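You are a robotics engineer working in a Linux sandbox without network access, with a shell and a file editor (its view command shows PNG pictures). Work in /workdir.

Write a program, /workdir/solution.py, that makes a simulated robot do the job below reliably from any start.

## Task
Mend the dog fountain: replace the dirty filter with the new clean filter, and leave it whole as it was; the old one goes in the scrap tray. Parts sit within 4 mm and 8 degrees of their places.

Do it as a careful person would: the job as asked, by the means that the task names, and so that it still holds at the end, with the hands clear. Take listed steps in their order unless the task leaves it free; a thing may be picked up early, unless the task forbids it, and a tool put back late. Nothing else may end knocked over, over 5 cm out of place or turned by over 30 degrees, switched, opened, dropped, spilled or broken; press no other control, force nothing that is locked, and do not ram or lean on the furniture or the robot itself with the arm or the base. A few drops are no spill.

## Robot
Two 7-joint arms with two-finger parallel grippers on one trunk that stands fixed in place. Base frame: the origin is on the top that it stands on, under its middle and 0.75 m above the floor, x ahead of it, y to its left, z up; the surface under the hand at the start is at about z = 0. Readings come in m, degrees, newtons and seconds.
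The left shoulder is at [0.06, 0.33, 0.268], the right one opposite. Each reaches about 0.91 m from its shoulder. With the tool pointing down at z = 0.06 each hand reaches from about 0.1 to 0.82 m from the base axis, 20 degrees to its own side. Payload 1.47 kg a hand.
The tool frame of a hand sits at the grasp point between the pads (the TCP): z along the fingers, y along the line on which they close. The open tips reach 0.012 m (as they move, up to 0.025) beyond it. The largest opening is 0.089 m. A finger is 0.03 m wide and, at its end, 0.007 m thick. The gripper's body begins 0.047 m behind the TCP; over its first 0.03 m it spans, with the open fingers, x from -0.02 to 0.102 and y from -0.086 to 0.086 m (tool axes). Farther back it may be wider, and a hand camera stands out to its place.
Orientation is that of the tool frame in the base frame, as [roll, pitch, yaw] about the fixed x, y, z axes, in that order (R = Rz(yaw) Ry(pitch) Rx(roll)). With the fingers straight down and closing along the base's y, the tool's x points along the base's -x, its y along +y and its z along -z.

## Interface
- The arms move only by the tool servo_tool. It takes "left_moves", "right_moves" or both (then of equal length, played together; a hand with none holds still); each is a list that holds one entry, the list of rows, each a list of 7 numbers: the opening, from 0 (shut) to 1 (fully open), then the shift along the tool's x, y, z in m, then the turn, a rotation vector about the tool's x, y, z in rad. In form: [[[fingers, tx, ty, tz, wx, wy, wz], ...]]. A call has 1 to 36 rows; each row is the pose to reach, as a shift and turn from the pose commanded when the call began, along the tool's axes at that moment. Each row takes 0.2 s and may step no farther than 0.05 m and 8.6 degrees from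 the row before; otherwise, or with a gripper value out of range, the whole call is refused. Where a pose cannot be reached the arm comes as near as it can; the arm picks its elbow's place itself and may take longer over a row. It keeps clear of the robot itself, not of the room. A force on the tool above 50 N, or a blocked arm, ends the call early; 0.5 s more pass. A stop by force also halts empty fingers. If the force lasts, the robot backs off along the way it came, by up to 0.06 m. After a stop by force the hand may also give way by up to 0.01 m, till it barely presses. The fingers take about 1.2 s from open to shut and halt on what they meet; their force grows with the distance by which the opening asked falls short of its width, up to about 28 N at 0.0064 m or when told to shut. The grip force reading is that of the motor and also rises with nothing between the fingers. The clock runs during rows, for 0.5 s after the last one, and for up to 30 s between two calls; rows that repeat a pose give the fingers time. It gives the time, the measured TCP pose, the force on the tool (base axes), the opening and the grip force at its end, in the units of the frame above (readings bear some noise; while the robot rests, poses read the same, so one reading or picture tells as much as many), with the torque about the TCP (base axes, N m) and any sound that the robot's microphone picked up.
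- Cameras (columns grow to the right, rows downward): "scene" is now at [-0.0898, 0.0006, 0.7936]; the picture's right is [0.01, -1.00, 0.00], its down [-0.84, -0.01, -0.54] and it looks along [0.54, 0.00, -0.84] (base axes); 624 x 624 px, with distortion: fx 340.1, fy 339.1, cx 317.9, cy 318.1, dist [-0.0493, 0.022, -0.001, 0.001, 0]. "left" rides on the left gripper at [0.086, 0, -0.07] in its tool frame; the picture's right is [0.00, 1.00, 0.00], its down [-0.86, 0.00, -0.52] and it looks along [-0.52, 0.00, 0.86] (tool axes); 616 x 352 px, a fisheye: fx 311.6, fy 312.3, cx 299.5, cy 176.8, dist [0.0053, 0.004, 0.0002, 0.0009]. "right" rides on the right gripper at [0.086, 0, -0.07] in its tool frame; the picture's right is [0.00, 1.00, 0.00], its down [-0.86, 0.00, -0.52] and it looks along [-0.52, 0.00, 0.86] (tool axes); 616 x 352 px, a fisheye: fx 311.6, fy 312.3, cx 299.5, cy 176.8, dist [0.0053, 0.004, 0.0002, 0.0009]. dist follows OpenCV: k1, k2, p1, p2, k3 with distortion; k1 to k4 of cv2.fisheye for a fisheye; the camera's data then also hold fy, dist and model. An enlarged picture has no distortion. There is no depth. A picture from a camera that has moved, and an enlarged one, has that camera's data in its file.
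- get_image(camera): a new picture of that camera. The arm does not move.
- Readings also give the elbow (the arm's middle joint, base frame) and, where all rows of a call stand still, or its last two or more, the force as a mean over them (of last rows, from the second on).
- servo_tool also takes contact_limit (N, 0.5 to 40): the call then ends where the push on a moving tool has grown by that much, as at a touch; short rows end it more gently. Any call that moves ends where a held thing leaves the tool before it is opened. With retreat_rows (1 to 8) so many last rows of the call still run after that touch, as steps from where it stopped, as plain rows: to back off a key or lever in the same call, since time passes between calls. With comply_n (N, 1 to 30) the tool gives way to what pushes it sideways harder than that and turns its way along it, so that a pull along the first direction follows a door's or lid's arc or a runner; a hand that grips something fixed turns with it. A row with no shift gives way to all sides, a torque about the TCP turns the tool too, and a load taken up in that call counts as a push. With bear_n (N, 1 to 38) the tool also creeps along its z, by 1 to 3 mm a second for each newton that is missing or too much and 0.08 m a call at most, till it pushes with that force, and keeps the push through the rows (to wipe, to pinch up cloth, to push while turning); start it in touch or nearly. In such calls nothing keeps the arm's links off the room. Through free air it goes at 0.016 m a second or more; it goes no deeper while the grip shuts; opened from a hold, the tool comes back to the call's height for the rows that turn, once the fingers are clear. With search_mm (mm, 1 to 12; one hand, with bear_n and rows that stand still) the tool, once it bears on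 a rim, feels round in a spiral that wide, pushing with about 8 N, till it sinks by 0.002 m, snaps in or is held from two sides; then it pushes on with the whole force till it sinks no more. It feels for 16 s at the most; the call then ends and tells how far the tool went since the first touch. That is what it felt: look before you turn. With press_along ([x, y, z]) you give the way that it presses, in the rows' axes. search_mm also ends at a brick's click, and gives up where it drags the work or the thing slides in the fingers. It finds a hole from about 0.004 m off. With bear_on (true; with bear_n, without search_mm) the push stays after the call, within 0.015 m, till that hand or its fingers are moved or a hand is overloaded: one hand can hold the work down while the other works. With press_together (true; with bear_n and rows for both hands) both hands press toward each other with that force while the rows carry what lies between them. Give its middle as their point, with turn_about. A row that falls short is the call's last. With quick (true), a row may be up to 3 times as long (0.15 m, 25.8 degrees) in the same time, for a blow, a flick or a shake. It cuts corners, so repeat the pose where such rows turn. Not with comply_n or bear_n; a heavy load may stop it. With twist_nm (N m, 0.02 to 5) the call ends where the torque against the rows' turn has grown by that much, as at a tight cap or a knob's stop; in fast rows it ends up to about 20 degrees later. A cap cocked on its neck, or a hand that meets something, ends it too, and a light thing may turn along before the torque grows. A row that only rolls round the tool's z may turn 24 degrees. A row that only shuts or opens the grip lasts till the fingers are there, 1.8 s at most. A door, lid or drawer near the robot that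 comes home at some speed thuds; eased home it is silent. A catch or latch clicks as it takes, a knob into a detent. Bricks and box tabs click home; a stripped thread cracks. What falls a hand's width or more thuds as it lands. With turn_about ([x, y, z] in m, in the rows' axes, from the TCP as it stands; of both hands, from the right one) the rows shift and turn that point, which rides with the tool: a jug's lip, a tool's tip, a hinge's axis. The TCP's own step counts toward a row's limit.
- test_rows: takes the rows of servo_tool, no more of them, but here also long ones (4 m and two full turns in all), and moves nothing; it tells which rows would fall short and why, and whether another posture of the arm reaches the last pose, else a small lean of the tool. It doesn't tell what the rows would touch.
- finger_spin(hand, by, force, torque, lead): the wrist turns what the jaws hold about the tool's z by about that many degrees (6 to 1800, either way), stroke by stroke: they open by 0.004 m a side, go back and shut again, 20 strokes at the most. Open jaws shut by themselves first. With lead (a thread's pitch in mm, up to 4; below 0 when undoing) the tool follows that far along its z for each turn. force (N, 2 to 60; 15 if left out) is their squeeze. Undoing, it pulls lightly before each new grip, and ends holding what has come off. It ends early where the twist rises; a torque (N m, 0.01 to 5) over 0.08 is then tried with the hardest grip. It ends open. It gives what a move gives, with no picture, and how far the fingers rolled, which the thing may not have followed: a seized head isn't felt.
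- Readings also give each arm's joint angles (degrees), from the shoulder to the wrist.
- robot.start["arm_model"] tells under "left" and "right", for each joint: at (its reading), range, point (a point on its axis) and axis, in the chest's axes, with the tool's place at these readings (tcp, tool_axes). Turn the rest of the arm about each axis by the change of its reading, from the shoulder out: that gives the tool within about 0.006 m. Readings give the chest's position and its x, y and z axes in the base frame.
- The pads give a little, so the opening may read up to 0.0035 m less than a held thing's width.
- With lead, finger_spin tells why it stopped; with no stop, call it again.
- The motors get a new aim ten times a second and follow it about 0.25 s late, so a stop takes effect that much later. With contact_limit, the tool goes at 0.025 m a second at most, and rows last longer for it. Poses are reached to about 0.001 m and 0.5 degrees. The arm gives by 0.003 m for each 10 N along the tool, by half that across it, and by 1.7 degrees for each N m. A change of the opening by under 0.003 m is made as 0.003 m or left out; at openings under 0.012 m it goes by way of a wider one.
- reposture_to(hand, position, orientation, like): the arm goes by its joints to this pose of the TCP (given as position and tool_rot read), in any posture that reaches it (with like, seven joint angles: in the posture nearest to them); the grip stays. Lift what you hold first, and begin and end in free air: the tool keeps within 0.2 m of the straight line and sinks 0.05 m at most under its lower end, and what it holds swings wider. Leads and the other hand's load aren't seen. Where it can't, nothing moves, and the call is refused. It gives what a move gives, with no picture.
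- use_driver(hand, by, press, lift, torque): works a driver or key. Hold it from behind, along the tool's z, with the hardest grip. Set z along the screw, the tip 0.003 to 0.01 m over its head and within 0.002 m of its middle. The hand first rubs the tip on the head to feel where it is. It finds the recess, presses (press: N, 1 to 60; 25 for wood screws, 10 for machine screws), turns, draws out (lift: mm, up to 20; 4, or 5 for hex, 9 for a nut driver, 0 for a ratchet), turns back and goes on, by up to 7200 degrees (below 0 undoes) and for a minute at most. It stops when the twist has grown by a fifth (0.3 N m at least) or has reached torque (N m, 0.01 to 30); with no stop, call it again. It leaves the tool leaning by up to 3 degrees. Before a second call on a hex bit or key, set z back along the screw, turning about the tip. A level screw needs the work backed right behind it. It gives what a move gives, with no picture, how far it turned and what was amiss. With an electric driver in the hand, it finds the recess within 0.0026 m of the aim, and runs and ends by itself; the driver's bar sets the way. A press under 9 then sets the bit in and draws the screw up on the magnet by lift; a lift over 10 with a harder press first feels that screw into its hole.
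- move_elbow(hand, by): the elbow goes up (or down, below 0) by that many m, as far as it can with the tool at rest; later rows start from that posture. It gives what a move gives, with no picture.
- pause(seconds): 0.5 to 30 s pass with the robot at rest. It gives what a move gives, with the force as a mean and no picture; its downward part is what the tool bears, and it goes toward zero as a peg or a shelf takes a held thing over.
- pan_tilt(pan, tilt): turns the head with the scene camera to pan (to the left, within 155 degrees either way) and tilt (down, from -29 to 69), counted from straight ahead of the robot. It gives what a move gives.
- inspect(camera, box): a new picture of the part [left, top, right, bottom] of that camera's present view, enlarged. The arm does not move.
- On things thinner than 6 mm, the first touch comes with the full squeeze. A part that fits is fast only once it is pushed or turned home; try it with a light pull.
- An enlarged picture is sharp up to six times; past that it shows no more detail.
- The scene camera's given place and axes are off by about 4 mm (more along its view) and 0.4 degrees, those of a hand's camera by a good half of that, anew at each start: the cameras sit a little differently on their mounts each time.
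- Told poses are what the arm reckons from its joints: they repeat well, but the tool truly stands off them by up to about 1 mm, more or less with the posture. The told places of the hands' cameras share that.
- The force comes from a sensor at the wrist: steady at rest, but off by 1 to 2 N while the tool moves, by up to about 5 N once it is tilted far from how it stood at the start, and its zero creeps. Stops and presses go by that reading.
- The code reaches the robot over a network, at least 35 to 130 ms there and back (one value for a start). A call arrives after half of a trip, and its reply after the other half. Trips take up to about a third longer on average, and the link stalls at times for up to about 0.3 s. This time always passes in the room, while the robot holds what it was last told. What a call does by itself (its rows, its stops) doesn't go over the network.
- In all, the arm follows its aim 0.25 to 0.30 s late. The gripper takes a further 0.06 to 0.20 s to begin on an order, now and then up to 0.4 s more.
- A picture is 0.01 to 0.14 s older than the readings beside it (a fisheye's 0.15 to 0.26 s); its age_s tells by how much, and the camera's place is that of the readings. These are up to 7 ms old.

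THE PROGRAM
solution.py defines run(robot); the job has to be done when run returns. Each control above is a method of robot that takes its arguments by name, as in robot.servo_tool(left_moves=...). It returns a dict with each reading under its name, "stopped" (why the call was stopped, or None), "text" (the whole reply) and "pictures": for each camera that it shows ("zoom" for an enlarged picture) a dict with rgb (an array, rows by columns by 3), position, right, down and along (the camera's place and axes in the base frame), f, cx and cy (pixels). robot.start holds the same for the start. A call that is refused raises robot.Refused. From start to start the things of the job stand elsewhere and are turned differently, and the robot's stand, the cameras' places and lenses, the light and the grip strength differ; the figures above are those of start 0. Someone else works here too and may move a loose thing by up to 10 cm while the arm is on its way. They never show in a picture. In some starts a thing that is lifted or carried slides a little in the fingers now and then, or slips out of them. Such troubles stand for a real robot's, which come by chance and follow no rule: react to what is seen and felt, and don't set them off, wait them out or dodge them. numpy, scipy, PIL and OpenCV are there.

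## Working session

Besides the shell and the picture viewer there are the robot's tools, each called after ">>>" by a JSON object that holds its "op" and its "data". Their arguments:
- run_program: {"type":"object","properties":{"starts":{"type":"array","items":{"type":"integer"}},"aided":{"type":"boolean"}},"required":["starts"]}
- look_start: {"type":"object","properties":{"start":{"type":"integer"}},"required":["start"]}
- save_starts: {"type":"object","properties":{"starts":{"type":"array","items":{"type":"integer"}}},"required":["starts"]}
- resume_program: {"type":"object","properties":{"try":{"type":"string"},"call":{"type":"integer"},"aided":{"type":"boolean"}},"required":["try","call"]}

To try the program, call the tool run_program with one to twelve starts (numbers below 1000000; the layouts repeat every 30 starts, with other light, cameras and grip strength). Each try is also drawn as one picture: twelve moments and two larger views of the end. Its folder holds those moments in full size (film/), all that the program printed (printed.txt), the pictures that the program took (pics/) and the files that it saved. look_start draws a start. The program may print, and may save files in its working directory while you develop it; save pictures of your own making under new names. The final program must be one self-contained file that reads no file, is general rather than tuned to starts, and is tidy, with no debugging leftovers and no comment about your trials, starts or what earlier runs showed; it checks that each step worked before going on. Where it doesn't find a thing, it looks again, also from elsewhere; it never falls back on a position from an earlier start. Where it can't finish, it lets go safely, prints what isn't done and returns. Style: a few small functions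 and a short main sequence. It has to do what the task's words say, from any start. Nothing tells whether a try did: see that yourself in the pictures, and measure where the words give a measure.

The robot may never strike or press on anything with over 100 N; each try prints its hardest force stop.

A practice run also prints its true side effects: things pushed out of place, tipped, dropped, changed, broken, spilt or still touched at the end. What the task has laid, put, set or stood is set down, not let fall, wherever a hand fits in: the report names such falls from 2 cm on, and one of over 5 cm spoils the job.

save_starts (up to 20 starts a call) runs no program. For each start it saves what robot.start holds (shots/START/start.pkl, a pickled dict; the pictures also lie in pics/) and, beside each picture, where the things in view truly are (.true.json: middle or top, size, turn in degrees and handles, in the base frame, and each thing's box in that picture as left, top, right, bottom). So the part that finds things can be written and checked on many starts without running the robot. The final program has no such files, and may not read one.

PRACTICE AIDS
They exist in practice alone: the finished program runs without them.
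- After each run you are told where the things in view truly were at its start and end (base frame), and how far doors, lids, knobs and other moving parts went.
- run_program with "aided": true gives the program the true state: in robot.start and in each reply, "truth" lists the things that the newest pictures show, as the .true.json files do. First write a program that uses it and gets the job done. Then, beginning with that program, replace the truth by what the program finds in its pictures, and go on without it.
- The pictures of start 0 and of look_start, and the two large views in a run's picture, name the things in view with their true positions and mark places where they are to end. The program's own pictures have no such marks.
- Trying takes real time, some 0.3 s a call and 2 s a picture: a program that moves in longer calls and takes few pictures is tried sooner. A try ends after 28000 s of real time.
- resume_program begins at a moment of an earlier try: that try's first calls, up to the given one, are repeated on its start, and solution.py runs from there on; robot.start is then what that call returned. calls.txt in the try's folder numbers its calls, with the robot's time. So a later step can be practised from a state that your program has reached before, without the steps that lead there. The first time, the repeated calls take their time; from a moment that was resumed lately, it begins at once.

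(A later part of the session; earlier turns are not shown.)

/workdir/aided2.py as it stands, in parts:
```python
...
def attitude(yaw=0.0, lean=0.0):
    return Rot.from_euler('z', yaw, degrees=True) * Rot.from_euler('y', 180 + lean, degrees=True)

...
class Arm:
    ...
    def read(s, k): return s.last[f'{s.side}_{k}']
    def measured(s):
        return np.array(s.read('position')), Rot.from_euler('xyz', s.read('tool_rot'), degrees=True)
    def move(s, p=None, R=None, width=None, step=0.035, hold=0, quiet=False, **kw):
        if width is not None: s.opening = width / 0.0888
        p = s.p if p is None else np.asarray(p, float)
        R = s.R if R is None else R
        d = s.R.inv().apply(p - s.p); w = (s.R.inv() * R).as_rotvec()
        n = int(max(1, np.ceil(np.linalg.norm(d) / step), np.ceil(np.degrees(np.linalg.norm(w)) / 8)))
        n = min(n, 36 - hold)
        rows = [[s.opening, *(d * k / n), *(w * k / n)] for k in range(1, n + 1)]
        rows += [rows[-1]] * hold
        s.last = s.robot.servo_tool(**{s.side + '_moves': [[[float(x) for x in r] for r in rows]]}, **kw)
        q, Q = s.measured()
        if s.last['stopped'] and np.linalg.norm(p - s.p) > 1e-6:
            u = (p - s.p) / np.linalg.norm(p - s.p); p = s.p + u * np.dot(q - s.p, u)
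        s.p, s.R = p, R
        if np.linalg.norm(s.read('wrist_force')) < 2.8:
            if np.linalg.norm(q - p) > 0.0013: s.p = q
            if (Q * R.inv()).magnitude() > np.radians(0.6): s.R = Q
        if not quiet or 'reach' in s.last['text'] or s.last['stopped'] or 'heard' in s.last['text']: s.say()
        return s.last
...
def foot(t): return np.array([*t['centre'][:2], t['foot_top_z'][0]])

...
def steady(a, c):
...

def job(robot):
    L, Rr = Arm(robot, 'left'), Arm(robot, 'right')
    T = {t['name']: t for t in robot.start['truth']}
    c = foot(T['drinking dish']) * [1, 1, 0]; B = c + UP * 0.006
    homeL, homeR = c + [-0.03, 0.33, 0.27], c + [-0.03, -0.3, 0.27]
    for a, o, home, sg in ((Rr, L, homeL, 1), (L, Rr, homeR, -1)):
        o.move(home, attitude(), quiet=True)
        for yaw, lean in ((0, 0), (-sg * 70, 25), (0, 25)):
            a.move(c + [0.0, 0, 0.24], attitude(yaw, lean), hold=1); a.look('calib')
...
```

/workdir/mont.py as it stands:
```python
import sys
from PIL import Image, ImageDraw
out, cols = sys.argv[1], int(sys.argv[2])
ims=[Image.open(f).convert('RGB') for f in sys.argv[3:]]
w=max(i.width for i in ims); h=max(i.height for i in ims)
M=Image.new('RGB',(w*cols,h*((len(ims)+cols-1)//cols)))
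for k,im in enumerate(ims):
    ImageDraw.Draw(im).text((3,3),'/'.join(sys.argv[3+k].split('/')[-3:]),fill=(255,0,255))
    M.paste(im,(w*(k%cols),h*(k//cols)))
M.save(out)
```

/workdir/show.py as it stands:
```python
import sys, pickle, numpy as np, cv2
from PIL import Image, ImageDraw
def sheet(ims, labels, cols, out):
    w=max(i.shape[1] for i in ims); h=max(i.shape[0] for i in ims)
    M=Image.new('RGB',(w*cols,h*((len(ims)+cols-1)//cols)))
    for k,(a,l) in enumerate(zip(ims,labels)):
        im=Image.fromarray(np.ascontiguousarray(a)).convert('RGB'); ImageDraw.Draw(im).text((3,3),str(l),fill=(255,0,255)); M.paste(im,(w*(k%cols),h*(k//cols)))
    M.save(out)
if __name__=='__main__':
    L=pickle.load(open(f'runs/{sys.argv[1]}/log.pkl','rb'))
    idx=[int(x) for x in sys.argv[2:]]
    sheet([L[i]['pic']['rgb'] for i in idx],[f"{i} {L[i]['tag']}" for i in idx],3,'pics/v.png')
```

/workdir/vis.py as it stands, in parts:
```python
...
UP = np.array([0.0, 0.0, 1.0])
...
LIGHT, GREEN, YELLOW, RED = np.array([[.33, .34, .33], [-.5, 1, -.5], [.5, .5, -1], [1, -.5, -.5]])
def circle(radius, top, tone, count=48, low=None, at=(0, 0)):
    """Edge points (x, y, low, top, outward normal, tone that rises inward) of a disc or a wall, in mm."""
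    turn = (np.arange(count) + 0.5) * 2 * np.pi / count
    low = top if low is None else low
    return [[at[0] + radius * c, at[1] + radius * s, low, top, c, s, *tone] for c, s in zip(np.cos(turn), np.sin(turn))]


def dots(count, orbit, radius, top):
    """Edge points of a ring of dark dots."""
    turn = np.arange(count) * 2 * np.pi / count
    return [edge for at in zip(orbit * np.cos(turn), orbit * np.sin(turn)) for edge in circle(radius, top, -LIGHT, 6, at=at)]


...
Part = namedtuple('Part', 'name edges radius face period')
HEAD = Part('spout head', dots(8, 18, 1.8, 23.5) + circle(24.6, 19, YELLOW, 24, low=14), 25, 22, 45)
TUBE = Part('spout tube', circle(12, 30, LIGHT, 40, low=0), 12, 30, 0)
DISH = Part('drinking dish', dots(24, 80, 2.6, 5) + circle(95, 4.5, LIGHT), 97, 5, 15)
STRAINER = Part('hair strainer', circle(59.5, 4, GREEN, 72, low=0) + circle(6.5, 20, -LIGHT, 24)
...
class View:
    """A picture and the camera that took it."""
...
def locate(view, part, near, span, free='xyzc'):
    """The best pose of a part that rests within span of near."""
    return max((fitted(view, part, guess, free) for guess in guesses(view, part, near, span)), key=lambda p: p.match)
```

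```bash
cd /workdir; for s in 11 6; do echo == $s; grep -v "stopped in row" runs/013_start$s/printed.txt | cut -c1-900 | head -42; done; ls runs/013_start11/pics | head -20
```

```text
== 11
5.3 r [0.3364, -0.0884, 0.1448] [135.0, -0.1, 179.9] F [-0.2, -0.8, -0.2] w 0.0 gf 22.2  
8.5 r [0.3366, -0.088, 0.1273] [134.8, 0.2, 179.9] F [-4.8, -2.1, 15.1] w 0.0 gf 22.0  
10.6 l [0.3357, -0.0005, 0.24] [-180.0, 0.1, 180.0] F [-0.1, -0.3, 0.2] w 0.0701 gf 0.0  
12.6 l [0.3354, 0.0001, 0.1852] [-180.0, 0.0, 180.0] F [0.0, 0.1, 0.3] w 0.0701 gf 0.1  
before tool [335.4   0.1 185.2] dish [340.41   1.51  97.56] [ 0.02 -0.28  0.04] 0.4 head-tool [  4.31   1.1  -36.41] [ 0.17 -1.48  0.06] 0.85 head-dish [-0.69 -0.31 51.23]
14.9 l [0.3355, 0.0001, 0.1857] [-180.0, 0.1, 180.0] F [0.0, 0.1, 0.4] w 0.0499 gf 27.8  
gripped tool [335.5   0.1 185.7] dish [339.03  -1.44 100.3 ] [-0.16 -0.82 -1.95] 0.24 head-tool [  4.13   1.13 -36.92] [ 0.1  -1.35  0.13] 0.81 head-dish [ 0.6   2.67 48.48]
0.4 [0.4, -0.6, -0.1] False | 0.6 [0.9, -1.1, -2.9] False | 0.6 [1.2, -1.5, -5.9] False | 0.6 [1.8, -2.2, -8.1] False | 0.6 [2.5, -2.8, -10.2] False | 0.6 [3.3, -3.8, -11.8] False | 1.0 [3.3, -4.2, -12.5] False | 2.6 [3.1, -4.1, -14.9] False | 3.0 [3.4, -4.0, -14.9] False | 24.1 l [0.3366, -0.0008, 0.1995] [-179.7, 0.3, -180.0] F [-0.1, -0.2, -0.2] w 0.0499 gf 27.0  ['heard: pop']
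14.2 [-0.1, -0.2, -0.2] True | 10.6 [0.1, -0.3, -0.2] False | 12.2 [-0.2, 0.0, 0.0] False | 13.0 [0.0, 0.2, 0.1] False | 14.0 [0.1, 0.0, -0.2] False | 15.1 [0.1, 0.1, -0.3] False | 16.4 [-0.3, -0.1, -0.3] False | 17.3 [-0.2, -0.1, -0.1] False | 18.4 [0.0, 0.0, 0.0] False | 19.5 [0.1, 0.0, -0.2] False | 20.4 [0.1, -0.2, 0.0] False | 
34.0 l [0.3357, 0.0002, 0.2257] [-180.0, 0.1, -180.0] F [-0.1, 0.2, 0.1] w 0.0499 gf 27.0  
off tool [335.7   0.2 225.7] dish [340.47   2.03  98.29] [ 0.02 -0.15  0.33] 0.54 head-tool [  3.81   0.99 -36.89] [ 0.21 -1.64  0.13] 0.81 head-dish [-0.97 -0.84 90.52]
35.6 l [0.336, 0.0007, 0.2075] [-180.0, 0.1, -180.0] F [-0.2, 0.1, 0.3] w 0.0499 gf 27.7  
hover tool [336.    0.7 207.5] dish [340.57   1.42  97.23] [0.21 0.18 0.34] 0.48 head-tool [  3.82   0.73 -37.19] [ 0.2  -1.61  0.15] 0.85 head-dish [-0.75  0.01 73.08]
TAP (0, 0) hover [-0.35 -0.69  0.1 ] end [-0.05 -1.19  9.8 ] [-0.2, 0.1, 0.7]
     tool [336.8  -0.6 195.1] dish [340.59   1.51  97.66] [0.07 0.36 0.29] 0.46 head-tool [  3.87   1.43 -36.97] [ 0.32 -1.59  0.16] 0.85 head-dish [ 0.08 -0.68 60.46]
TAP (0.5, 0) hover [ 0.85 -0.99  0.1 ] end [ 0.85 -0.89 10.3 ] [-0.2, -0.1, 0.7]
     tool [337.7  -0.3 195.6] dish [340.25   1.04 101.14] [-3.25 -1.22 -0.01] 0.41 head-tool [  3.93   1.   -36.95] [ 0.1  -1.46  0.09] 0.81 head-dish [ 1.37 -0.34 57.51]
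TAP (1, 0) hover [ 0.65 -0.69  0.  ] end [ 0.65 -0.59 10.4 ] [-0.1, 0.2, 0.5]
     tool [337.5  -0.  195.7] dish [333.54  12.4  109.05] [-2.04 -0.17  7.49] 0.18 head-tool [  4.01   0.71 -36.98] [ 0.09 -1.32  0.06] 0.81 head-dish [  7.97 -11.69  49.67]
TAP (1.5, 0) hover [ 1.75 -0.49  0.4 ] end [ 1.65 -0.29 10.2 ] [-0.2, 0.2, 0.6]
     tool [338.5   0.3 195.5] dish [331.25  -7.81 105.04] [0.53 0.75 8.32] 0.21 head-tool [  3.91   0.9  -37.03] [ 0.21 -1.13  0.13] 0.77 head-dish [11.17  9.01 53.43]
TAP (-0.5, 0) hover [-0.55 -0.49 -0.3 ] end [-0.35 -0.79  9.3 ] [-0.2, -0.2, 0.7]
     tool [336.5  -0.2 194.6] dish [339.78   0.5  102.14] [-2.93  0.17 -0.04] 0.36 head-tool [  3.71   0.96 -36.69] [ 0.21 -1.07  0.11] 0.77 head-dish [ 0.43  0.27 55.77]
TAP (-1, 0) hover [-0.55 -0.69  0.1 ] end [-0.85 -0.89  8.6 ] [0.1, -0.8, -0.2]
     tool [336.   -0.3 193.9] dish [340.57   1.42  97.1 ] [0.54 0.34 0.4 ] 0.44 head-tool [  3.42   1.09 -36.74] [ 0.13 -1.04  0.06] 0.81 head-dish [-1.15 -0.63 60.06]
TAP (-1.5, 0) hover [-1.05 -0.69  0.3 ] end [-1.65 -0.79  9.6 ] [0.3, -0.1, 0.6]
     tool [335.2  -0.2 194.9] dish [340.65   1.45  97.33] [0.55 0.3  0.42] 0.45 head-tool [  3.89   1.02 -36.73] [ 0.17 -1.19  0.09] 0.79 head-dish [-1.56 -0.64 60.84]
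TAP (0, 0.5) hover [ 0.45 -0.39 -0.1 ] end [-0.35 -0.09  9.5 ] [-0.1, -0.2, 0.3]
     tool [336.5   0.5 194.8] dish [340.56   1.27  97.64] [0.11 0.35 0.32] 0.49 head-tool [  4.01   1.02 -36.9 ] [ 0.16 -1.18  0.08] 0.79 head-dish [-0.04  0.25 60.25]
TAP (0, 1) hover [-0.05  0.81 -0.2 ] end [0.05 0.71 9.9 ] [-0.4, -0.6, 0.3]
     tool [336.9   1.3 195.2] dish [331.18  -8.52 106.57] [ 2.74 -1.37  8.39] 0.19 head-tool [  3.87   0.67 -36.92] [ 0.08 -1.06  0.03] 0.79 head-dish [ 9.59 10.49 51.71]
TAP (0, 1.5) hover [-0.35  0.81 -0.4 ] end [-0.05  0.71  9.8 ] [-0.1, -0.4, 0.5]
     tool [336.8   1.3 195.1] dish [340.43   1.26 101.18] [-3.21 -1.52  0.07] 0.4 head-tool [  3.76   0.68 -36.82] [ 0.12 -0.86  0.04] 0.77 head-dish [ 0.13  0.71 57.1 ]
TAP (0, -0.5) hover [-0.15 -1.29 -0.2 ] end [-0.05 -1.19  9.7 ] [0.0, 0.1, 0.7]
     tool [336.8  -0.6 195. ] dish [339.91   0.64 101.95] [-3.11  0.04  0.06] 0.36 head-tool [  3.91   0.83 -37.04] [ 0.18 -0.97  0.02] 0.79 head-dish [ 0.8  -0.41 56.01]
TAP (0, -1) hover [ 0.05 -1.19  0.5 ] end [ 0.05 -1.29  9.7 ] [-0.3, 0.2, 0.7]
     tool [336.9  -0.7 195. ] dish [340.13   0.59 102.11] [-3.26  0.35  0.22] 0.37 head-tool [  3.75   0.86 -36.81] [ 0.13 -0.83  0.07] 0.79 head-dish [ 0.51 -0.43 56.08]
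TAP (0, -1.5) hover [ 0.05 -1.99  0.7 ] end [ 0.25 -2.49 10.3 ] [0.0, 0.0, 0.5]
     tool [337.1  -1.9 195.6] dish [331.84  12.25 104.4 ] [-0.65 -0.9  -6.44] 0.18 head-tool [  3.97   1.3  -37.02] [ 0.33 -0.91  0.09] 0.81 head-dish [  9.23 -12.86  54.18]
== 6
5.4 r [0.3361, -0.088, 0.1446] [134.9, 0.2, 180.0] F [-0.2, -0.3, 0.0] w 0.0 gf 22.7  
8.5 r [0.336, -0.0881, 0.1279] [134.8, 0.3, 180.0] F [-4.3, -1.9, 14.9] w 0.0 gf 23.0  
10.7 l [0.3363, -0.0002, 0.24] [180.0, 0.0, 180.0] F [0.3, 0.0, 0.3] w 0.07 gf 0.0  
12.7 l [0.3362, 0.0008, 0.1855] [180.0, 0.0, 180.0] F [0.2, 0.0, 0.3] w 0.07 gf 0.1  
before tool [336.2   0.8 185.5] dish [334.81  -0.74 101.6 ] [-0.06  0.33 -0.02] 0.48 head-tool [ -1.49  -1.25 -32.66] [-0.2  -1.02 -0.05] 0.85 head-dish [-0.1   0.28 51.24]
15.1 l [0.3361, -0.0, 0.186] [-179.8, 0.1, 180.0] F [-0.1, 0.4, 2.9] w 0.0502 gf 26.6  
gripped tool [336.1  -0.  186. ] dish [335.16  -0.65 101.52] [-0.13  0.36  0.05] 0.48 head-tool [ -1.38  -0.43 -33.01] [-0.28 -0.7  -0.13] 0.83 head-dish [-0.44  0.21 51.48]
0.7 [0.5, 0.0, 0.7] False | 0.7 [1.1, -0.7, -2.2] False | 0.7 [1.3, -1.2, -5.5] False | 0.7 [1.8, -2.2, -7.8] False | 0.7 [2.7, -3.1, -10.6] False | 0.7 [3.3, -4.3, -12.5] False | 0.8 [4.0, -5.2, -15.1] False | 1.4 [4.2, -5.7, -16.3] False | 2.3 [4.3, -6.2, -16.6] False | 2.8 [4.7, -6.2, -17.3] False | 4.5 [4.2, -6.1, -15.9] False | 24.9 l [0.3363, -0.0002, 0.1977] [-179.8, 0.1, 180.0] F [0.3, 0.2, 0.0] w 0.0502 gf 27.2  ['heard: pop']
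12.4 [0.3, 0.2, 0.0] True | 13.3 [0.3, 0.3, 0.1] False | 14.3 [0.1, 0.1, -0.2] False | 15.4 [0.2, -0.1, -0.2] False | 16.2 [0.2, -0.1, -0.1] False | 17.5 [0.4, 0.2, 0.1] False | 18.4 [0.2, 0.1, -0.1] False | 19.5 [-0.2, 0.3, -0.2] False | 20.5 [0.1, 0.3, 0.1] False | 
32.2 l [0.3366, -0.0003, 0.2256] [-179.8, 0.1, 180.0] F [0.2, 0.1, 0.1] w 0.0502 gf 27.1  
off tool [336.6  -0.3 225.6] dish [335.31  -0.69 101.85] [-0.3   0.54  0.19] 0.56 head-tool [ -0.89  -0.22 -33.2 ] [-0.55 -1.1  -0.12] 0.85 head-dish [ 0.4   0.17 90.55]
33.6 l [0.3362, 0.0005, 0.2073] [-179.8, 0.1, 180.0] F [0.2, 0.1, 0.1] w 0.0502 gf 27.6  
hover tool [336.2   0.5 207.3] dish [335.26  -0.24 102.14] [-0.26  0.36  0.15] 0.5 head-tool [ -1.03  -0.44 -33.41] [-0.57  0.14 -0.15] 0.83 head-dish [-0.09  0.3  71.75]
TAP (0, 0) hover [ 0.01  0.6  -0.5 ] end [-0.09  0.2   9.8 ] [0.4, 0.3, 0.9]
     tool [336.3  -0.3 195.1] dish [335.55  -0.66 101.71] [-0.1   0.68  0.22] 0.52 head-tool [ -0.7   -0.34 -33.46] [-0.54  0.1  -0.12] 0.83 head-dish [ 0.05  0.01 59.93]
TAP (0.5, 0) hover [0.81 0.2  0.  ] end [ 0.81  0.2  10.4 ] [0.2, 0.3, 0.8]
     tool [337.2  -0.3 195.7] dish [335.35  -0.61 101.82] [-0.33  0.56  0.15] 0.51 head-tool [ -0.97  -0.45 -33.53] [-0.48  0.14 -0.15] 0.83 head-dish [ 0.88 -0.14 60.36]
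TAP (1, 0) hover [0.71 0.4  0.5 ] end [ 1.01  0.4  10.3 ] [0.1, 0.1, 0.5]
     tool [337.4  -0.1 195.6] dish [335.34  -0.66 101.72] [-0.25  0.62  0.16] 0.51 head-tool [ -1.34  -0.56 -33.48] [-0.51  0.22 -0.12] 0.83 head-dish [ 0.72 -0.   60.4 ]
TAP (1.5, 0) hover [ 1.81 -0.   -0.4 ] end [ 1.61  0.1  10.7 ] [-0.1, 0.4, 0.7]
     tool [338.   -0.4 196. ] dish [335.55  -0.69 101.66] [-0.39  0.39  0.17] 0.52 head-tool [ -0.97  -0.67 -33.36] [-0.57  0.39 -0.16] 0.83 head-dish [ 1.48 -0.38 60.98]
TAP (-0.5, 0) hover [-0.69  0.4   0.1 ] end [-0.59  0.2   9.9 ] [0.3, 0.1, 0.9]
     tool [335.8  -0.3 195.2] dish [335.29  -0.75 101.76] [-0.43  0.22  0.04] 0.48 head-tool [ -1.06  -0.72 -33.4 ] [-0.54  0.45 -0.16] 0.83 head-dish [-0.55 -0.27 60.04]
TAP (-1, 0) hover [-1.59  0.4  -0.1 ] end [-1.09  0.3  10.4 ] [0.8, 0.2, 0.6]
     tool [335.3  -0.2 195.7] dish [335.18  -0.31 101.64] [-0.43  0.39  0.11] 0.49 head-tool [ -1.38  -0.29 -33.48] [-0.59  0.27 -0.16] 0.83 head-dish [-1.26 -0.18 60.58]
TAP (-1.5, 0) hover [-0.99 -0.    0.1 ] end [-0.99 -0.2  10.6 ] [0.3, 0.6, 1.0]
     tool [335.4  -0.7 195.9] dish [335.11  -0.47 101.95] [-0.3   0.67  0.18] 0.49 head-tool [ -1.28  -0.04 -33.74] [-0.52  0.13 -0.15] 0.83 head-dish [-0.99 -0.27 60.21]
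TAP (0, 0.5) hover [-0.09  0.8   0.  ] end [-0.19  0.2   9.6 ] [0.3, 0.2, 0.8]
     tool [336.2  -0.3 194.9] dish [335.1   -0.76 101.74] [-0.21  0.68  0.19] 0.52 head-tool [ -1.03  -0.44 -33.28] [-0.46  0.17 -0.1 ] 0.83 head-dish [ 0.07  0.02 59.87]
TAP (0, 1) hover [0.31 1.3  0.7 ] end [-0.09  1.2   9.8 ] [0.5, -0.1, 1.0]
     tool [336.3   0.7 195.1] dish [335.23  -0.81 101.52] [-0.06  0.75  0.23] 0.52 head-tool [ -0.97  -0.58 -33.36] [-0.49  0.14 -0.13] 0.83 head-dish [ 0.1   0.92 60.22]
TAP (0, 1.5) hover [0.11 1.6  0.3 ] end [ 0.01  1.2  10.  ] [0.5, 0.1, 0.5]
     tool [336.4   0.7 195.3] dish [335.2   -0.77 101.41] [0.14 1.08 0.25] 0.49 head-tool [ -1.29  -0.53 -33.49] [-0.54  0.25 -0.16] 0.83 head-dish [-0.09  0.94 60.4 ]
TAP (0, -0.5) hover [-0.39 -0.3  -0.2 ] end [-0.29 -0.4  10.4 ] [0.6, 0.2, 0.6]
     tool [336.1  -0.9 195.7] dish [335.35  -0.83 101.67] [-0.12  0.63  0.21] 0.52 head-tool [ -1.19  -0.82 -33.39] [-0.42  0.23 -0.16] 0.83 head-dish [-0.43 -0.88 60.63]
TAP (0, -1) hover [-0.39 -0.7   0.4 ] end [-0.29 -0.8  10.2 ] [0.5, 0.4, 0.5]
     tool [336.1  -1.3 195.5] dish [335.36  -0.94 101.71] [-0.16  0.6   0.2 ] 0.53 head-tool [ -1.15  -0.63 -33.1 ] [-0.43  0.19 -0.19] 0.83 head-dish [-0.42 -0.99 60.69]
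TAP (0, -1.5) hover [-0.19 -0.8   0.2 ] end [-0.19 -1.2  10.7 ] [0.0, 0.7, 0.7]
     tool [336.2  -1.7 196. ] dish [335.72  -0.84 101.6 ] [-0.27  0.31  0.15] 0.5 head-tool [ -0.97  -0.48 -33.42] [-0.41  0.24 -0.14] 0.83 head-dish [-0.49 -1.34 60.97]
000_left.json
000_left.png
000_right.json
000_right.png
000_scene.json
000_scene.png
007_scene.json
007_scene.png
010_left.json
010_left.png
013_left.json
013_left.png
038_left.json
038_left.png
039_right.json
039_right.png
040_right.json
040_right.png
041_zoom.json
041_zoom.png
```

```bash
cd /workdir && python3 mont.py pics/v.png 3 runs/013_start6/pics/039_right.png runs/013_start6/pics/041_zoom.png runs/013_start6/pics/042_zoom.png; sed -n 36,52p runs/013_start6/calls.txt | cut -c1-150
```

```text
36 32.6 s inspect
37 32.6 s inspect
38 33.6 s servo_tool
39 33.7 s get_image
40 34.6 s servo_tool
41 35.6 s servo_tool
42 37.4 s servo_tool
43 37.4 s get_image
44 38.6 s servo_tool
45 39.4 s servo_tool
46 40.4 s servo_tool
47 42.0 s servo_tool
48 42.3 s get_image
49 43.4 s servo_tool
50 44.2 s servo_tool
51 45.3 s servo_tool
52 47.0 s servo_tool
```

View /workdir/pics/v.png

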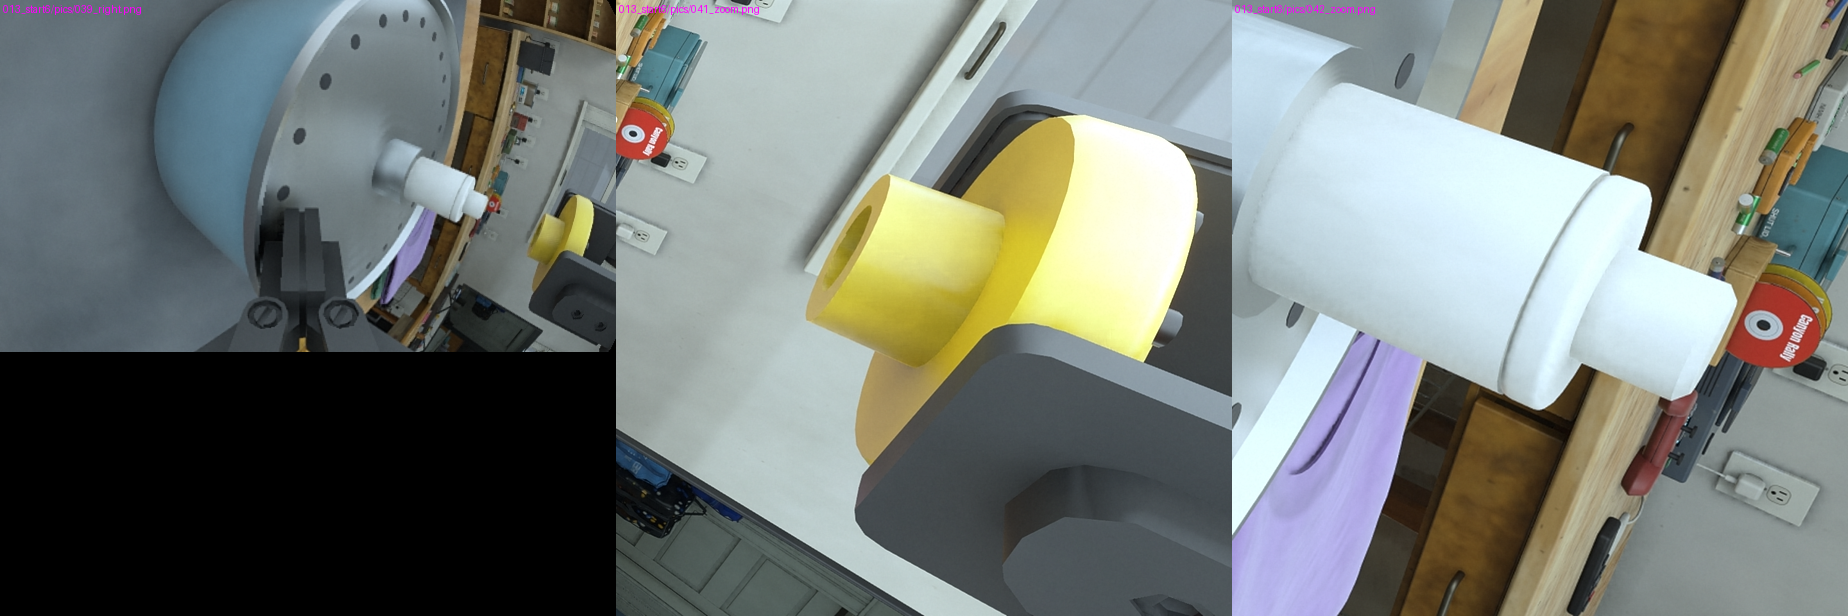

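```bash
cd /workdir && python3 - <<'E'
import re
v=open('vis.py').read()
v=v.replace('''def dots(count, orbit, radius, top):
    """Edge points of a ring of dark dots."""
    turn = np.arange(count) * 2 * np.pi / count
    return [edge for at in zip(orbit * np.cos(turn), orbit * np.sin(turn)) for edge in circle(radius, top, -LIGHT, 6, at=at)]''',
'''def dots(count, orbit, radius, low, top):
    """Edge points of a ring of dark dots."""
    turn = np.arange(count) * 2 * np.pi / count
    return [edge for c, s in zip(np.cos(turn), np.sin(turn))
            for edge in circle(radius, top, -LIGHT, 6, low, (orbit * c, orbit * s))]''')
v=v.replace("dots(8, 18, 1.8, 23.5) + circle(24.6, 19, YELLOW, 24, low=14)","dots(8, 18, 1.65, 22, 23.5) + circle(24.8, 19.5, YELLOW, 24, low=12)")
v=v.replace("dots(24, 80, 2.6, 5) + circle(95, 4.5, LIGHT)","dots(24, 80, 2.6, 4.5, 5)")
open('vis.py','w').write(v)
lib=open('aided2.py').read()
lib=lib[:lib.index('def job(robot)')]
exp='''
DOTS = Part('spout head', dots(8, 18, 1.65, 22, 23.5), 25, 22, 45)
np.set_printoptions(linewidth=200,suppress=True,precision=2)
def rel(a, tag, z):
    r = a.robot.get_image(camera=a.side); v = View(r['pictures'][a.side]); T = {t['name']: t for t in r['truth']}
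    p, R = a.measured()
    d = max((locate(v, DISH, C0 + UP * zz, 0.02) for zz in (0.098, 0.104, 0.11)), key=lambda p: p.match)
    h = max((locate(v, DOTS, C0 + UP * (z + zz), 0.02, 'xyzabc') for zz in (-0.006, 0, 0.006)), key=lambda p: p.match)
    print(tag, 'dish', d.foot * 1000, round(d.match, 2), 'tilt', h.turn.as_rotvec(degrees=True), round(h.match, 2), 'head-dish', (h.foot - d.foot) * 1000, [(T[n]['centre'], T[n]['tilt']) for n in ('spout head', 'spout tube') if n in T])
    return d, h
def drive(a, sign, limit, null=True, stop=None):
    z0 = a.measured()[0][2]; log = []
    for k in range(36):
        F = np.array(a.read('wrist_force'))
        if -sign * F[2] > limit: break
        a.p = a.p + [F[0] / 5000 * null, F[1] / 5000 * null, sign * 0.001]
        d = a.R.inv().apply([F[0] / 5000 * null, F[1] / 5000 * null, sign * 0.001])
        a.last = r = a.robot.servo_tool(**{a.side + '_moves': [[[0.0, *map(float, d), 0.0, 0.0, 0.0]]]})
        heard = re.findall('heard: (.*)', r['text'])
        log.append(f"{(a.measured()[0][2] - z0) * 1000:.1f}:{'/'.join(str(round(x)) for x in a.read('wrist_force'))}{heard or ''}")
        if stop and (heard or a.measured()[0][2] - z0 > 0.008): break
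    print('  DRIVE', sign, ' '.join(log))
def ease(a):
    for k in range(4):
        F = np.array(a.read('wrist_force'))
        if np.linalg.norm(F) < 1.5: break
        a.move(a.p + F / [5000, 5000, 3500], quiet=True)
def job(robot):
    global C0
    L, Rr = Arm(robot, 'left'), Arm(robot, 'right')
    T = {t['name']: t for t in robot.start['truth']}
    C0 = c = foot(T['drinking dish']) * [1, 1, 0]
    Rr.move(c + [-0.03, -0.3, 0.27], attitude(), quiet=True)
    steady(Rr, c)
    for mode, off in (('B', (0, 0)), ('A', (0, 0)), ('B', (1.0, 0.6)), ('A', (1.2, 0))):
        print('=====', mode, off)
        L.move(c + UP * 0.24, attitude(), width=0.07, hold=1, quiet=True); L.move(c + UP * 0.1853, step=0.01, hold=1, quiet=True)
        d0, h0 = rel(L, 'before', 0.1545)
        if abs(h0.foot[2] - d0.foot[2] - 0.051) > 0.004: return
        L.move(width=0, quiet=True); drive(L, 1, 30, stop=True); ease(L)
        L.move([*L.p[:2], 0.2073], hold=1, step=0.005, quiet=True)
        d, h = rel(L, 'hover', 0.1765)
        base = L.measured()[0] + ((d.foot - h.foot) - (d0.foot - h0.foot)) * [1, 1, 0] + [off[0] / 1000, off[1] / 1000, 0]; base[2] = 0.1853 + 0.013
        L.move(base, hold=1, quiet=True); L.move(base - UP * 0.009, step=0.001, contact_limit=2, quiet=True)
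        rel(L, 'touch', 0.1635)
        if mode == 'A':
            drive(L, -1, 24); rel(L, 'pushed', 0.158); ease(L)
        else:
            drive(L, -1, 4); ease(L)
        L.move(width=0.07, quiet=True); L.p, L.R = L.measured()
        L.move([*L.p[:2], 0.22], hold=1, quiet=True); rel(L, 'released', 0.16)
        L.move(width=0, quiet=True); L.move([*L.p[:2], 0.195], step=0.003, contact_limit=2, quiet=True)
        drive(L, -1, 32); ease(L); L.p, L.R = L.measured()
        L.move([*L.p[:2], 0.22], hold=1, quiet=True); L.move(width=0.07, quiet=True); rel(L, 'pressed', 0.156)

def run(robot):
    job(robot)
'''
open('solution.py','w').write(open('vis.py').read()+'\n'+lib.replace("or s.last['stopped'] or","or")+exp)
E
python3 evalvis.py "spout head" "drinking dish"
```

```text
spout head above on 12 med [-0.1   0.08 -1.32 -0.04  0.94  0.06] mad [0.47 0.25 0.69 0.08] minmatch 0.88
spout head close on 12 med [-0.79 -0.06 -0.36  0.02  0.81  0.07] mad [0.36 0.33 0.48 0.09] minmatch 0.75
spout head left off 12 med [-1.17  0.29  0.11  0.08  0.96  0.06] mad [0.46 0.59 0.25 0.17] minmatch 0.86
spout head above off 6 med [-0.64  0.31  0.28 -0.08  0.93  0.05] mad [0.55 0.59 0.34 0.08] minmatch 0.92
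spout head close off 6 med [-0.8  -0.03  0.67 -0.03  0.81  0.06] mad [0.54 0.81 0.36 0.13] minmatch 0.78
spout head fitted on 5 med [-0.    0.09  0.06  0.05  0.9   0.06] mad [0.83 0.21 0.82 0.13] minmatch 0.89
  bad 0
drinking dish above on 12 med [-0.43  0.03  0.14  0.4   0.93  0.07] mad [0.42 0.66 0.43 0.06] minmatch 0.89
drinking dish close on 12 med [-0.44  0.16  0.31  0.39  0.85  0.07] mad [0.56 0.41 0.37 0.08] minmatch 0.76
drinking dish left off 12 med [-0.42 -0.15 -0.03  0.4   0.93  0.07] mad [0.77 0.35 0.34 0.14] minmatch 0.91
drinking dish above off 12 med [0.02 0.02 0.09 0.37 0.94 0.07] mad [0.55 0.53 0.55 0.16] minmatch 0.92
drinking dish close off 12 med [-0.1  -0.05  0.16  0.33  0.86  0.07] mad [0.43 0.29 0.52 0.2 ] minmatch 0.77
drinking dish fitted on 6 med [-0.38  0.52  0.25  0.39  0.92  0.07] mad [0.79 0.39 0.39 0.2 ] minmatch 0.9
  bad 1
```

>>> {"op": "run_program", "data": {"starts": [11,6,18], "aided": true}}

```text
start 11: the program ran to its end; ended at 289 s after 306 calls; force stops 0; side effects: fountain dish is still touched; picture: runs/014_start11/film.png
truly, at the start (base frame, m): clean filter middle [0.417, 0.394, 0.019], turned -117.0 degrees; drinking dish middle [0.336, 0.0, 0.114], turned -90.0 degrees; spout tube middle [0.336, 0.0, 0.144], turned -90.0 degrees; spout head middle [0.336, 0.0, 0.166], turned -90.0 degrees; fountain scrap top [0.436, -0.36, 0.01], turned -90.0 degrees; dog fountain middle [0.336, 0.0, 0.077], turned -90.0 degrees; grey work board middle [0.366, 0.0, 0.003], turned -90.0 degrees
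truly, at the end (base frame, m): clean filter middle [0.417, 0.394, 0.019], turned -117.0 degrees; drinking dish middle [0.337, 0.0, 0.114], turned -90.0 degrees; spout tube middle [0.337, 0.0, 0.144], turned -90.0 degrees; spout head middle [0.337, 0.0, 0.166], turned -90.0 degrees; dog fountain middle [0.337, 0.0, 0.077], turned -90.0 degrees; grey work board middle [0.366, 0.0, 0.003], turned -90.0 degrees; scrap tray middle [0.436, -0.36, 0.019], turned -90.0 degrees; yellow t-shirt middle [0.692, -0.009, 0.032], its own corners (two of the hem, then the upper outer ends) [[0.771, -0.005, 0.001], [0.699, -0.013, 0.001], [0.643, 0.089, 0.001], [0.747, -0.086, 0.001]], the middle of its top edge [0.608, 0.013, 0.005], 21% lying open
.26] 0.79 head-dish [-0.29  0.41 60.31] [([0.337, 0.0, 0.175], 0), ([0.336, 0.0, 0.144], 0)]
  DRIVE -1 0.0:0/0/3 -0.1:-1/1/5
released dish [340.68   1.1   98.14] 0.79 tilt [ 0.02 -0.29  0.2 ] 0.9 head-dish [-0.94  0.45 60.27] [([0.336, 0.0, 0.175], 0), ([0.336, 0.0, 0.144], 0)]
  DRIVE -1 -0.2:0/0/1 -0.1:1/0/2 -0.5:1/-1/4 -1.2:0/1/6 -1.3:0/0/6 -1.6:0/0/7 -2.7:-1/0/8 -2.7:-1/1/10 -3.1:-1/1/11 -3.2:0/0/10 -3.2:0/1/12 -3.4:0/1/14 -3.7:0/1/15 -4.2:-1/2/17 -4.3:-1/2/18 -4.7:-2/1/18 -5.0:-2/1/20 -8.6:0/0/15['snap'] -8.6:0/0/16 -8.6:0/1/18 -8.6:-1/1/20 -8.6:-1/2/22 -8.6:-2/1/23 -8.7:-2/2/25 -8.7:-1/2/26 -8.7:-1/2/28 -8.7:-1/1/29 -8.7:-2/2/31 -8.7:0/0/31 -8.7:0/0/33
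pressed dish [340.79   1.08  98.36] 0.82 tilt [-0.34 -0.01 -0.04] 0.9 head-dish [-1.01 -0.11 50.92] [([0.336, 0.0, 0.166], 0), ([0.337, 0.0, 0.144], 0)]
===== A (1.2, 0)
before dish [340.5    1.09  98.3 ] 0.65 tilt [0.13 0.17 0.22] 0.81 head-dish [-1.44  0.14 51.16] [([0.336, 0.0, 0.166], 0), ([0.337, 0.0, 0.144], 0)]
  DRIVE 1 0.0:1/-2/-2 0.0:-2/1/-4 0.0:0/0/-6 0.0:1/-1/-9 0.0:1/1/-11 0.3:0/1/-12 2.1:-1/-2/-14 2.6:1/0/-15 9.5:-1/-1/3['pop']
hover dish [340.01   1.07  98.47] 0.66 tilt [-0.2   0.33 -0.02] 0.81 head-dish [-0.5  -0.84 73.31] [([0.337, -0.001, 0.188], 0), ([0.337, 0.0, 0.144], 0)]
touch dish [340.7    0.83  98.09] 0.61 tilt [-0.11  0.38  0.02] 0.81 head-dish [-0.32  0.36 60.74] [([0.338, 0.0, 0.175], 0), ([0.337, 0.0, 0.144], 0)]
  DRIVE -1 0.0:-1/0/3 0.0:-1/-1/4 -0.2:0/1/6 -0.3:-1/0/6 -0.3:-2/0/8 -0.3:-1/1/9 -0.3:-1/2/11 -0.5:-1/2/13 -4.1:1/-2/8 -4.4:-1/1/10 -4.4:-1/0/10 -4.5:-1/0/12 -4.9:-1/2/14 -5.2:-1/2/15 -5.4:-1/2/17 -5.4:-1/0/17 -5.6:-2/1/18 -5.9:0/1/19 -8.9:1/0/16['snap'] -8.9:-2/1/18 -8.9:-2/2/20 -9.0:-1/2/21 -9.1:-2/1/22 -9.6:-2/2/24 -9.6:-2/0/24 -9.9:-1/0/25
pushed dish [340.78   0.68  98.29] 0.64 tilt [-0.95  0.46 -0.04] 0.79 head-dish [-1.07 -0.04 50.97] [([0.337, 0.0, 0.166], 1), ([0.337, 0.0, 0.144], 0)]
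released dish [340.71   0.98  97.93] 0.86 tilt [-0.66  0.72 -0.15] 0.83 head-dish [-1.3  -0.08 51.28] [([0.337, 0.0, 0.166], 1), ([0.337, 0.0, 0.144], 0)]
  DRIVE -1 0.0:0/0/3 0.0:-1/1/5 0.0:-2/2/7 0.0:0/1/7 -0.1:-1/1/9 -0.1:-1/0/10 -0.1:-2/1/12 -0.1:-1/1/14 -0.2:-1/2/15 -0.2:-1/1/17 -0.2:-2/1/18 -0.2:-2/2/20 -0.3:0/0/21 -0.3:-1/1/23 -0.3:-1/2/24 -0.3:-2/2/26 -0.3:0/1/27 -0.3:-2/2/29 -0.3:-1/2/30 -0.3:-1/1/31 -0.3:-2/1/33
pressed dish [341.03   0.98  98.09] 0.82 tilt [-0.25  0.08  0.23] 0.83 head-dish [-1.31  0.24 51.2 ] [([0.337, 0.0, 0.166], 1), ([0.337, 0.0, 0.144], 0)]

start 6: the program ran to its end; ended at 199 s after 211 calls; force stops 0; side effects: fountain dish is still touched; picture: runs/014_start6/film.png
truly, at the start (base frame, m): clean filter middle [0.373, 0.256, 0.019], turned -88.0 degrees; drinking dish middle [0.336, 0.0, 0.114], turned -90.0 degrees; spout tube middle [0.336, 0.0, 0.144], turned -90.0 degrees; spout head middle [0.336, 0.0, 0.166], turned -90.0 degrees; fountain scrap top [0.436, -0.36, 0.01], turned -90.0 degrees; dog fountain middle [0.336, 0.0, 0.077], turned -90.0 degrees; grey work board middle [0.366, 0.0, 0.003], turned -90.0 degrees
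truly, at the end (base frame, m): clean filter middle [0.373, 0.256, 0.019], turned -88.0 degrees; drinking dish middle [0.337, 0.0, 0.114], turned -90.0 degrees; spout tube middle [0.337, 0.0, 0.144], turned -90.0 degrees; spout head middle [0.337, 0.001, 0.17], turned -89.0 degrees; dog fountain middle [0.337, 0.0, 0.077], turned -90.0 degrees; grey work board middle [0.366, 0.0, 0.003], turned -90.0 degrees; scrap tray middle [0.436, -0.36, 0.019], turned -90.0 degrees; yellow t-shirt middle [0.692, -0.009, 0.032], its own corners (two of the hem, then the upper outer ends) [[0.771, -0.005, 0.001], [0.699, -0.013, 0.001], [0.643, 0.089, 0.001], [0.747, -0.086, 0.001]], the middle of its top edge [0.608, 0.013, 0.005], 21% lying open
 [([0.337, -0.001, 0.175], 0), ([0.337, 0.0, 0.144], 0)]
  DRIVE -1 -0.2:0/0/2 -0.6:-1/1/5 -0.6:-1/2/7 -1.2:1/1/6 -1.5:0/0/8 -1.8:0/0/9 -1.9:0/1/10 -2.3:-1/1/11 -3.5:-2/2/12 -3.6:-1/2/12 -3.6:-2/1/14 -3.8:-2/1/16 -4.0:-1/2/17 -4.2:-1/2/19 -4.4:-2/1/21 -4.5:0/1/20 -4.5:0/2/22 -4.8:-1/2/24 -5.0:-2/2/25
pushed dish [336.08  -1.12 102.12] 0.64 tilt [-1.51  1.45 -0.1 ] 0.75 head-dish [-0.97  0.55 55.32] [([0.337, 0.0, 0.17], 1), ([0.337, 0.0, 0.144], 0)]
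released dish [334.77  -0.46 102.17] 0.83 tilt [-0.71  1.31  0.01] 0.83 head-dish [-0.24 -0.48 55.2 ] [([0.337, 0.0, 0.17], 1), ([0.337, 0.0, 0.144], 0)]
  DRIVE -1 0.0:0/-1/2 0.0:-1/0/5 0.0:-2/2/7 0.0:-2/3/9 -0.1:-1/1/10 -0.1:-2/1/12 -0.1:-2/2/14 -0.1:-1/0/15 -0.1:-1/1/17 -0.1:-2/2/19 -0.1:0/2/20 -0.1:-1/1/21 -0.1:-2/2/23 -0.2:-2/2/25 -0.3:-1/2/26 -0.4:-1/1/26 -0.5:-1/1/28 -0.9:-2/2/30 -4.6:2/-1/23['snap'] -4.6:0/1/26 -4.7:-1/2/28 -4.7:-2/1/30 -4.7:-1/1/31 -4.8:-1/1/33
pressed dish [335.61  -0.41 102.13] 0.81 tilt [-0.18  0.83  0.16] 0.83 head-dish [-0.7  -0.29 51.35] [([0.337, 0.0, 0.166], 0), ([0.337, 0.0, 0.144], 0)]
===== B (1.0, 0.6)
before dish [335.68   0.04 102.26] 0.64 tilt [-0.35  0.78  0.08] 0.75 head-dish [-0.69 -0.38 51.06] [([0.337, 0.0, 0.166], 0), ([0.337, 0.0, 0.144], 0)]
  DRIVE 1 0.0:1/-1/0 0.0:2/-2/-2 0.1:-1/2/-4 0.1:1/-1/-9 0.1:0/-2/-11 0.1:0/0/-13 0.2:1/0/-15 0.3:1/0/-15 1.8:2/0/-17 3.4:1/0/-17 3.5:-1/0/-17 10.5:0/0/0['pop']
hover dish [335.58  -0.25 101.86] 0.66 tilt [-0.41  1.05  0.29] 0.81 head-dish [ 0.57 -1.67 73.59] [([0.338, -0.001, 0.188], 0), ([0.337, 0.0, 0.144], 0)]
touch dish [336.14  -0.6  102.08] 0.64 tilt [-0.49  1.21  0.11] 0.79 head-dish [ 0.56  0.29 60.74] [([0.338, 0.0, 0.176], 1), ([0.337, 0.0, 0.144], 0)]
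  DRIVE -1 0.0:0/-2/2 0.0:-1/0/5
released dish [335.46  -0.4  101.38] 0.79 tilt [-0.65  1.86  0.07] 0.81 head-dish [ 0.67  0.39 60.6 ] [([0.338, 0.001, 0.175], 1), ([0.337, 0.0, 0.144], 0)]
  DRIVE -1 -0.1:0/0/2 -0.1:0/0/5 -0.1:-1/1/7 -0.1:-1/1/9 -0.3:-1/1/10 -0.4:-2/2/12 -0.5:-1/1/13 -0.5:-1/2/15 -0.5:0/2/17 -0.5:0/2/17 -0.5:-1/1/18 -0.6:-1/1/20 -0.6:-1/2/22 -0.6:-2/3/24 -0.6:-1/1/25 -0.7:-1/1/27 -0.7:-2/2/29 -0.8:-2/1/30 -0.9:-1/1/31 -0.9:-1/2/33
pressed dish [335.85  -0.83 101.94] 0.8 tilt [-6.26  1.1   0.49] 0.79 head-dish [-0.96 -0.19 55.3 ] [([0.337, 0.001, 0.17], 6), ([0.337, 0.0, 0.144], 0)]
===== A (1.2, 0)
before dish [336.14  -0.48 102.22] 0.6 tilt [-6.83  0.68  0.46] 0.73 head-dish [-1.   -0.45 55.31] [([0.337, 0.001, 0.17], 6), ([0.337, 0.0, 0.144], 0)]

start 18: the program ran to its end; ended at 277 s after 294 calls; force stops 0; side effects: fountain dish is still touched; picture: runs/014_start18/film.png
truly, at the start (base frame, m): clean filter middle [0.339, 0.406, 0.019], turned -11.0 degrees; drinking dish middle [0.336, 0.1, 0.114], turned -90.0 degrees; spout tube middle [0.336, 0.1, 0.144], turned -90.0 degrees; spout head middle [0.336, 0.1, 0.166], turned -90.0 degrees; fountain scrap top [0.436, -0.26, 0.01], turned -90.0 degrees; dog fountain middle [0.336, 0.1, 0.077], turned -90.0 degrees; grey work board middle [0.366, 0.1, 0.003], turned -90.0 degrees
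truly, at the end (base frame, m): clean filter middle [0.339, 0.406, 0.019], turned -11.0 degrees; drinking dish middle [0.337, 0.1, 0.114], turned -90.0 degrees; spout tube middle [0.337, 0.1, 0.144], turned -90.0 degrees; spout head middle [0.337, 0.1, 0.166], turned -90.0 degrees; dog fountain middle [0.337, 0.1, 0.077], turned -90.0 degrees; grey work board middle [0.366, 0.1, 0.003], turned -90.0 degrees; scrap tray middle [0.436, -0.26, 0.019], turned -90.0 degrees; yellow t-shirt middle [0.692, 0.091, 0.032], its own corners (two of the hem, then the upper outer ends) [[0.771, 0.095, 0.001], [0.699, 0.087, 0.001], [0.643, 0.189, 0.001], [0.747, 0.014, 0.001]], the middle of its top edge [0.608, 0.113, 0.005], 21% lying open
sh [333.91  99.76 104.25] 0.65 tilt [0.03 0.55 0.15] 0.79 head-dish [ 0.39 -0.24 60.94] [([0.338, 0.1, 0.176], 0), ([0.336, 0.1, 0.144], 0)]
  DRIVE -1 0.0:0/0/2 0.0:-1/0/5
released dish [333.53  99.27 104.89] 0.79 tilt [-0.03  1.52  0.03] 0.85 head-dish [ 0.51 -0.41 60.76] [([0.338, 0.1, 0.175], 1), ([0.336, 0.1, 0.144], 0)]
  DRIVE -1 0.0:0/0/2 0.0:0/0/4 0.2:-1/1/6 0.0:-1/1/8 0.1:-2/0/10 0.0:-1/1/12 0.0:-2/2/14 -0.1:-2/1/15 -0.1:-2/1/17 -0.2:-1/2/18 -0.5:-1/1/18 -0.6:-2/0/20 -0.6:-2/1/21 -0.6:-2/2/23 -0.7:-2/0/25 -0.7:-1/1/26 -0.7:-1/2/28 -0.7:-2/2/30 -0.9:-2/0/31 -9.6:2/-2/17['snap'] -9.6:0/-2/18 -9.6:1/1/20 -9.7:-2/2/23 -9.7:-1/0/24 -9.7:-1/1/26 -9.7:-2/2/28 -9.7:-2/0/29 -9.8:-1/1/31 -9.8:-1/2/33
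pressed dish [333.81  99.87 104.56] 0.83 tilt [-0.09  0.09 -0.05] 0.9 head-dish [-0.84 -0.46 51.33] [([0.337, 0.1, 0.166], 0), ([0.337, 0.1, 0.144], 0)]
===== A (1.2, 0)
before dish [333.77  99.53 104.79] 0.63 tilt [-0.17  0.4  -0.25] 0.81 head-dish [-0.82 -0.56 50.91] [([0.337, 0.1, 0.166], 0), ([0.337, 0.1, 0.144], 0)]
  DRIVE 1 0.0:1/-1/0 0.0:1/-2/-3 0.0:1/-2/-6 0.1:-2/1/-7 0.1:0/1/-11 0.7:1/-1/-13 1.2:-1/-2/-13 2.7:1/0/-13 6.5:-4/4/-4 10.4:0/0/0['pop']
hover dish [334.05  99.8  104.05] 0.68 tilt [ 0.02  0.24 -0.19] 0.81 head-dish [-1.19 -0.78 72.62] [([0.336, 0.1, 0.187], 0), ([0.337, 0.1, 0.144], 0)]
touch dish [334.26  99.81 104.43] 0.66 tilt [ 0.02  0.38 -0.22] 0.79 head-dish [ 0.47  0.05 60.67] [([0.338, 0.1, 0.176], 0), ([0.337, 0.1, 0.144], 0)]
  DRIVE -1 0.1:0/0/2 0.0:-1/0/4 0.0:-2/1/6 0.0:-1/2/8 -0.1:-1/1/10 -0.2:-1/1/11 -0.3:-1/1/11 -4.1:0/-2/6 -4.6:0/1/9 -4.8:-1/1/10 -5.1:-1/0/11 -5.9:-2/2/12 -5.9:-2/0/14 -6.1:0/1/14 -8.2:-1/0/12 -8.5:0/0/12 -8.6:0/1/14['snap'] -8.7:-1/2/17 -8.7:-2/1/18 -8.7:-3/1/20 -9.3:-2/2/21 -9.5:-3/0/21 -9.6:-2/0/22 -9.9:-2/1/25
pushed dish [334.25  99.61 104.48] 0.64 tilt [-0.4   0.79 -0.05] 0.79 head-dish [-0.99 -0.65 51.21] [([0.337, 0.1, 0.166], 1), ([0.337, 0.1, 0.144], 0)]
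released dish [334.16  99.89 104.35] 0.86 tilt [ 0.17  0.76 -0.02] 0.9 head-dish [-1.12 -0.46 51.53] [([0.337, 0.1, 0.166], 0), ([0.337, 0.1, 0.144], 0)]
  DRIVE -1 0.0:0/0/2 0.0:-1/0/4 0.0:-2/1/7 -0.1:-1/2/8 -0.1:0/1/10 -0.1:-1/2/11 -0.1:-2/2/14 -0.1:-2/1/15 -0.1:-1/2/16 -0.1:-1/2/18 -0.2:-1/1/19 -0.2:-2/1/21 -0.2:-2/0/22 -0.2:-1/3/25 -0.2:-1/1/26 -0.2:-2/2/28 -0.2:-2/0/29 -0.2:0/1/31 -0.2:-1/2/33
pressed dish [334.09  99.69 104.22] 0.82 tilt [-0.23  0.39 -0.03] 0.88 head-dish [-1.12 -0.36 51.6 ] [([0.337, 0.1, 0.166], 1), ([0.337, 0.1, 0.144], 0)]
```

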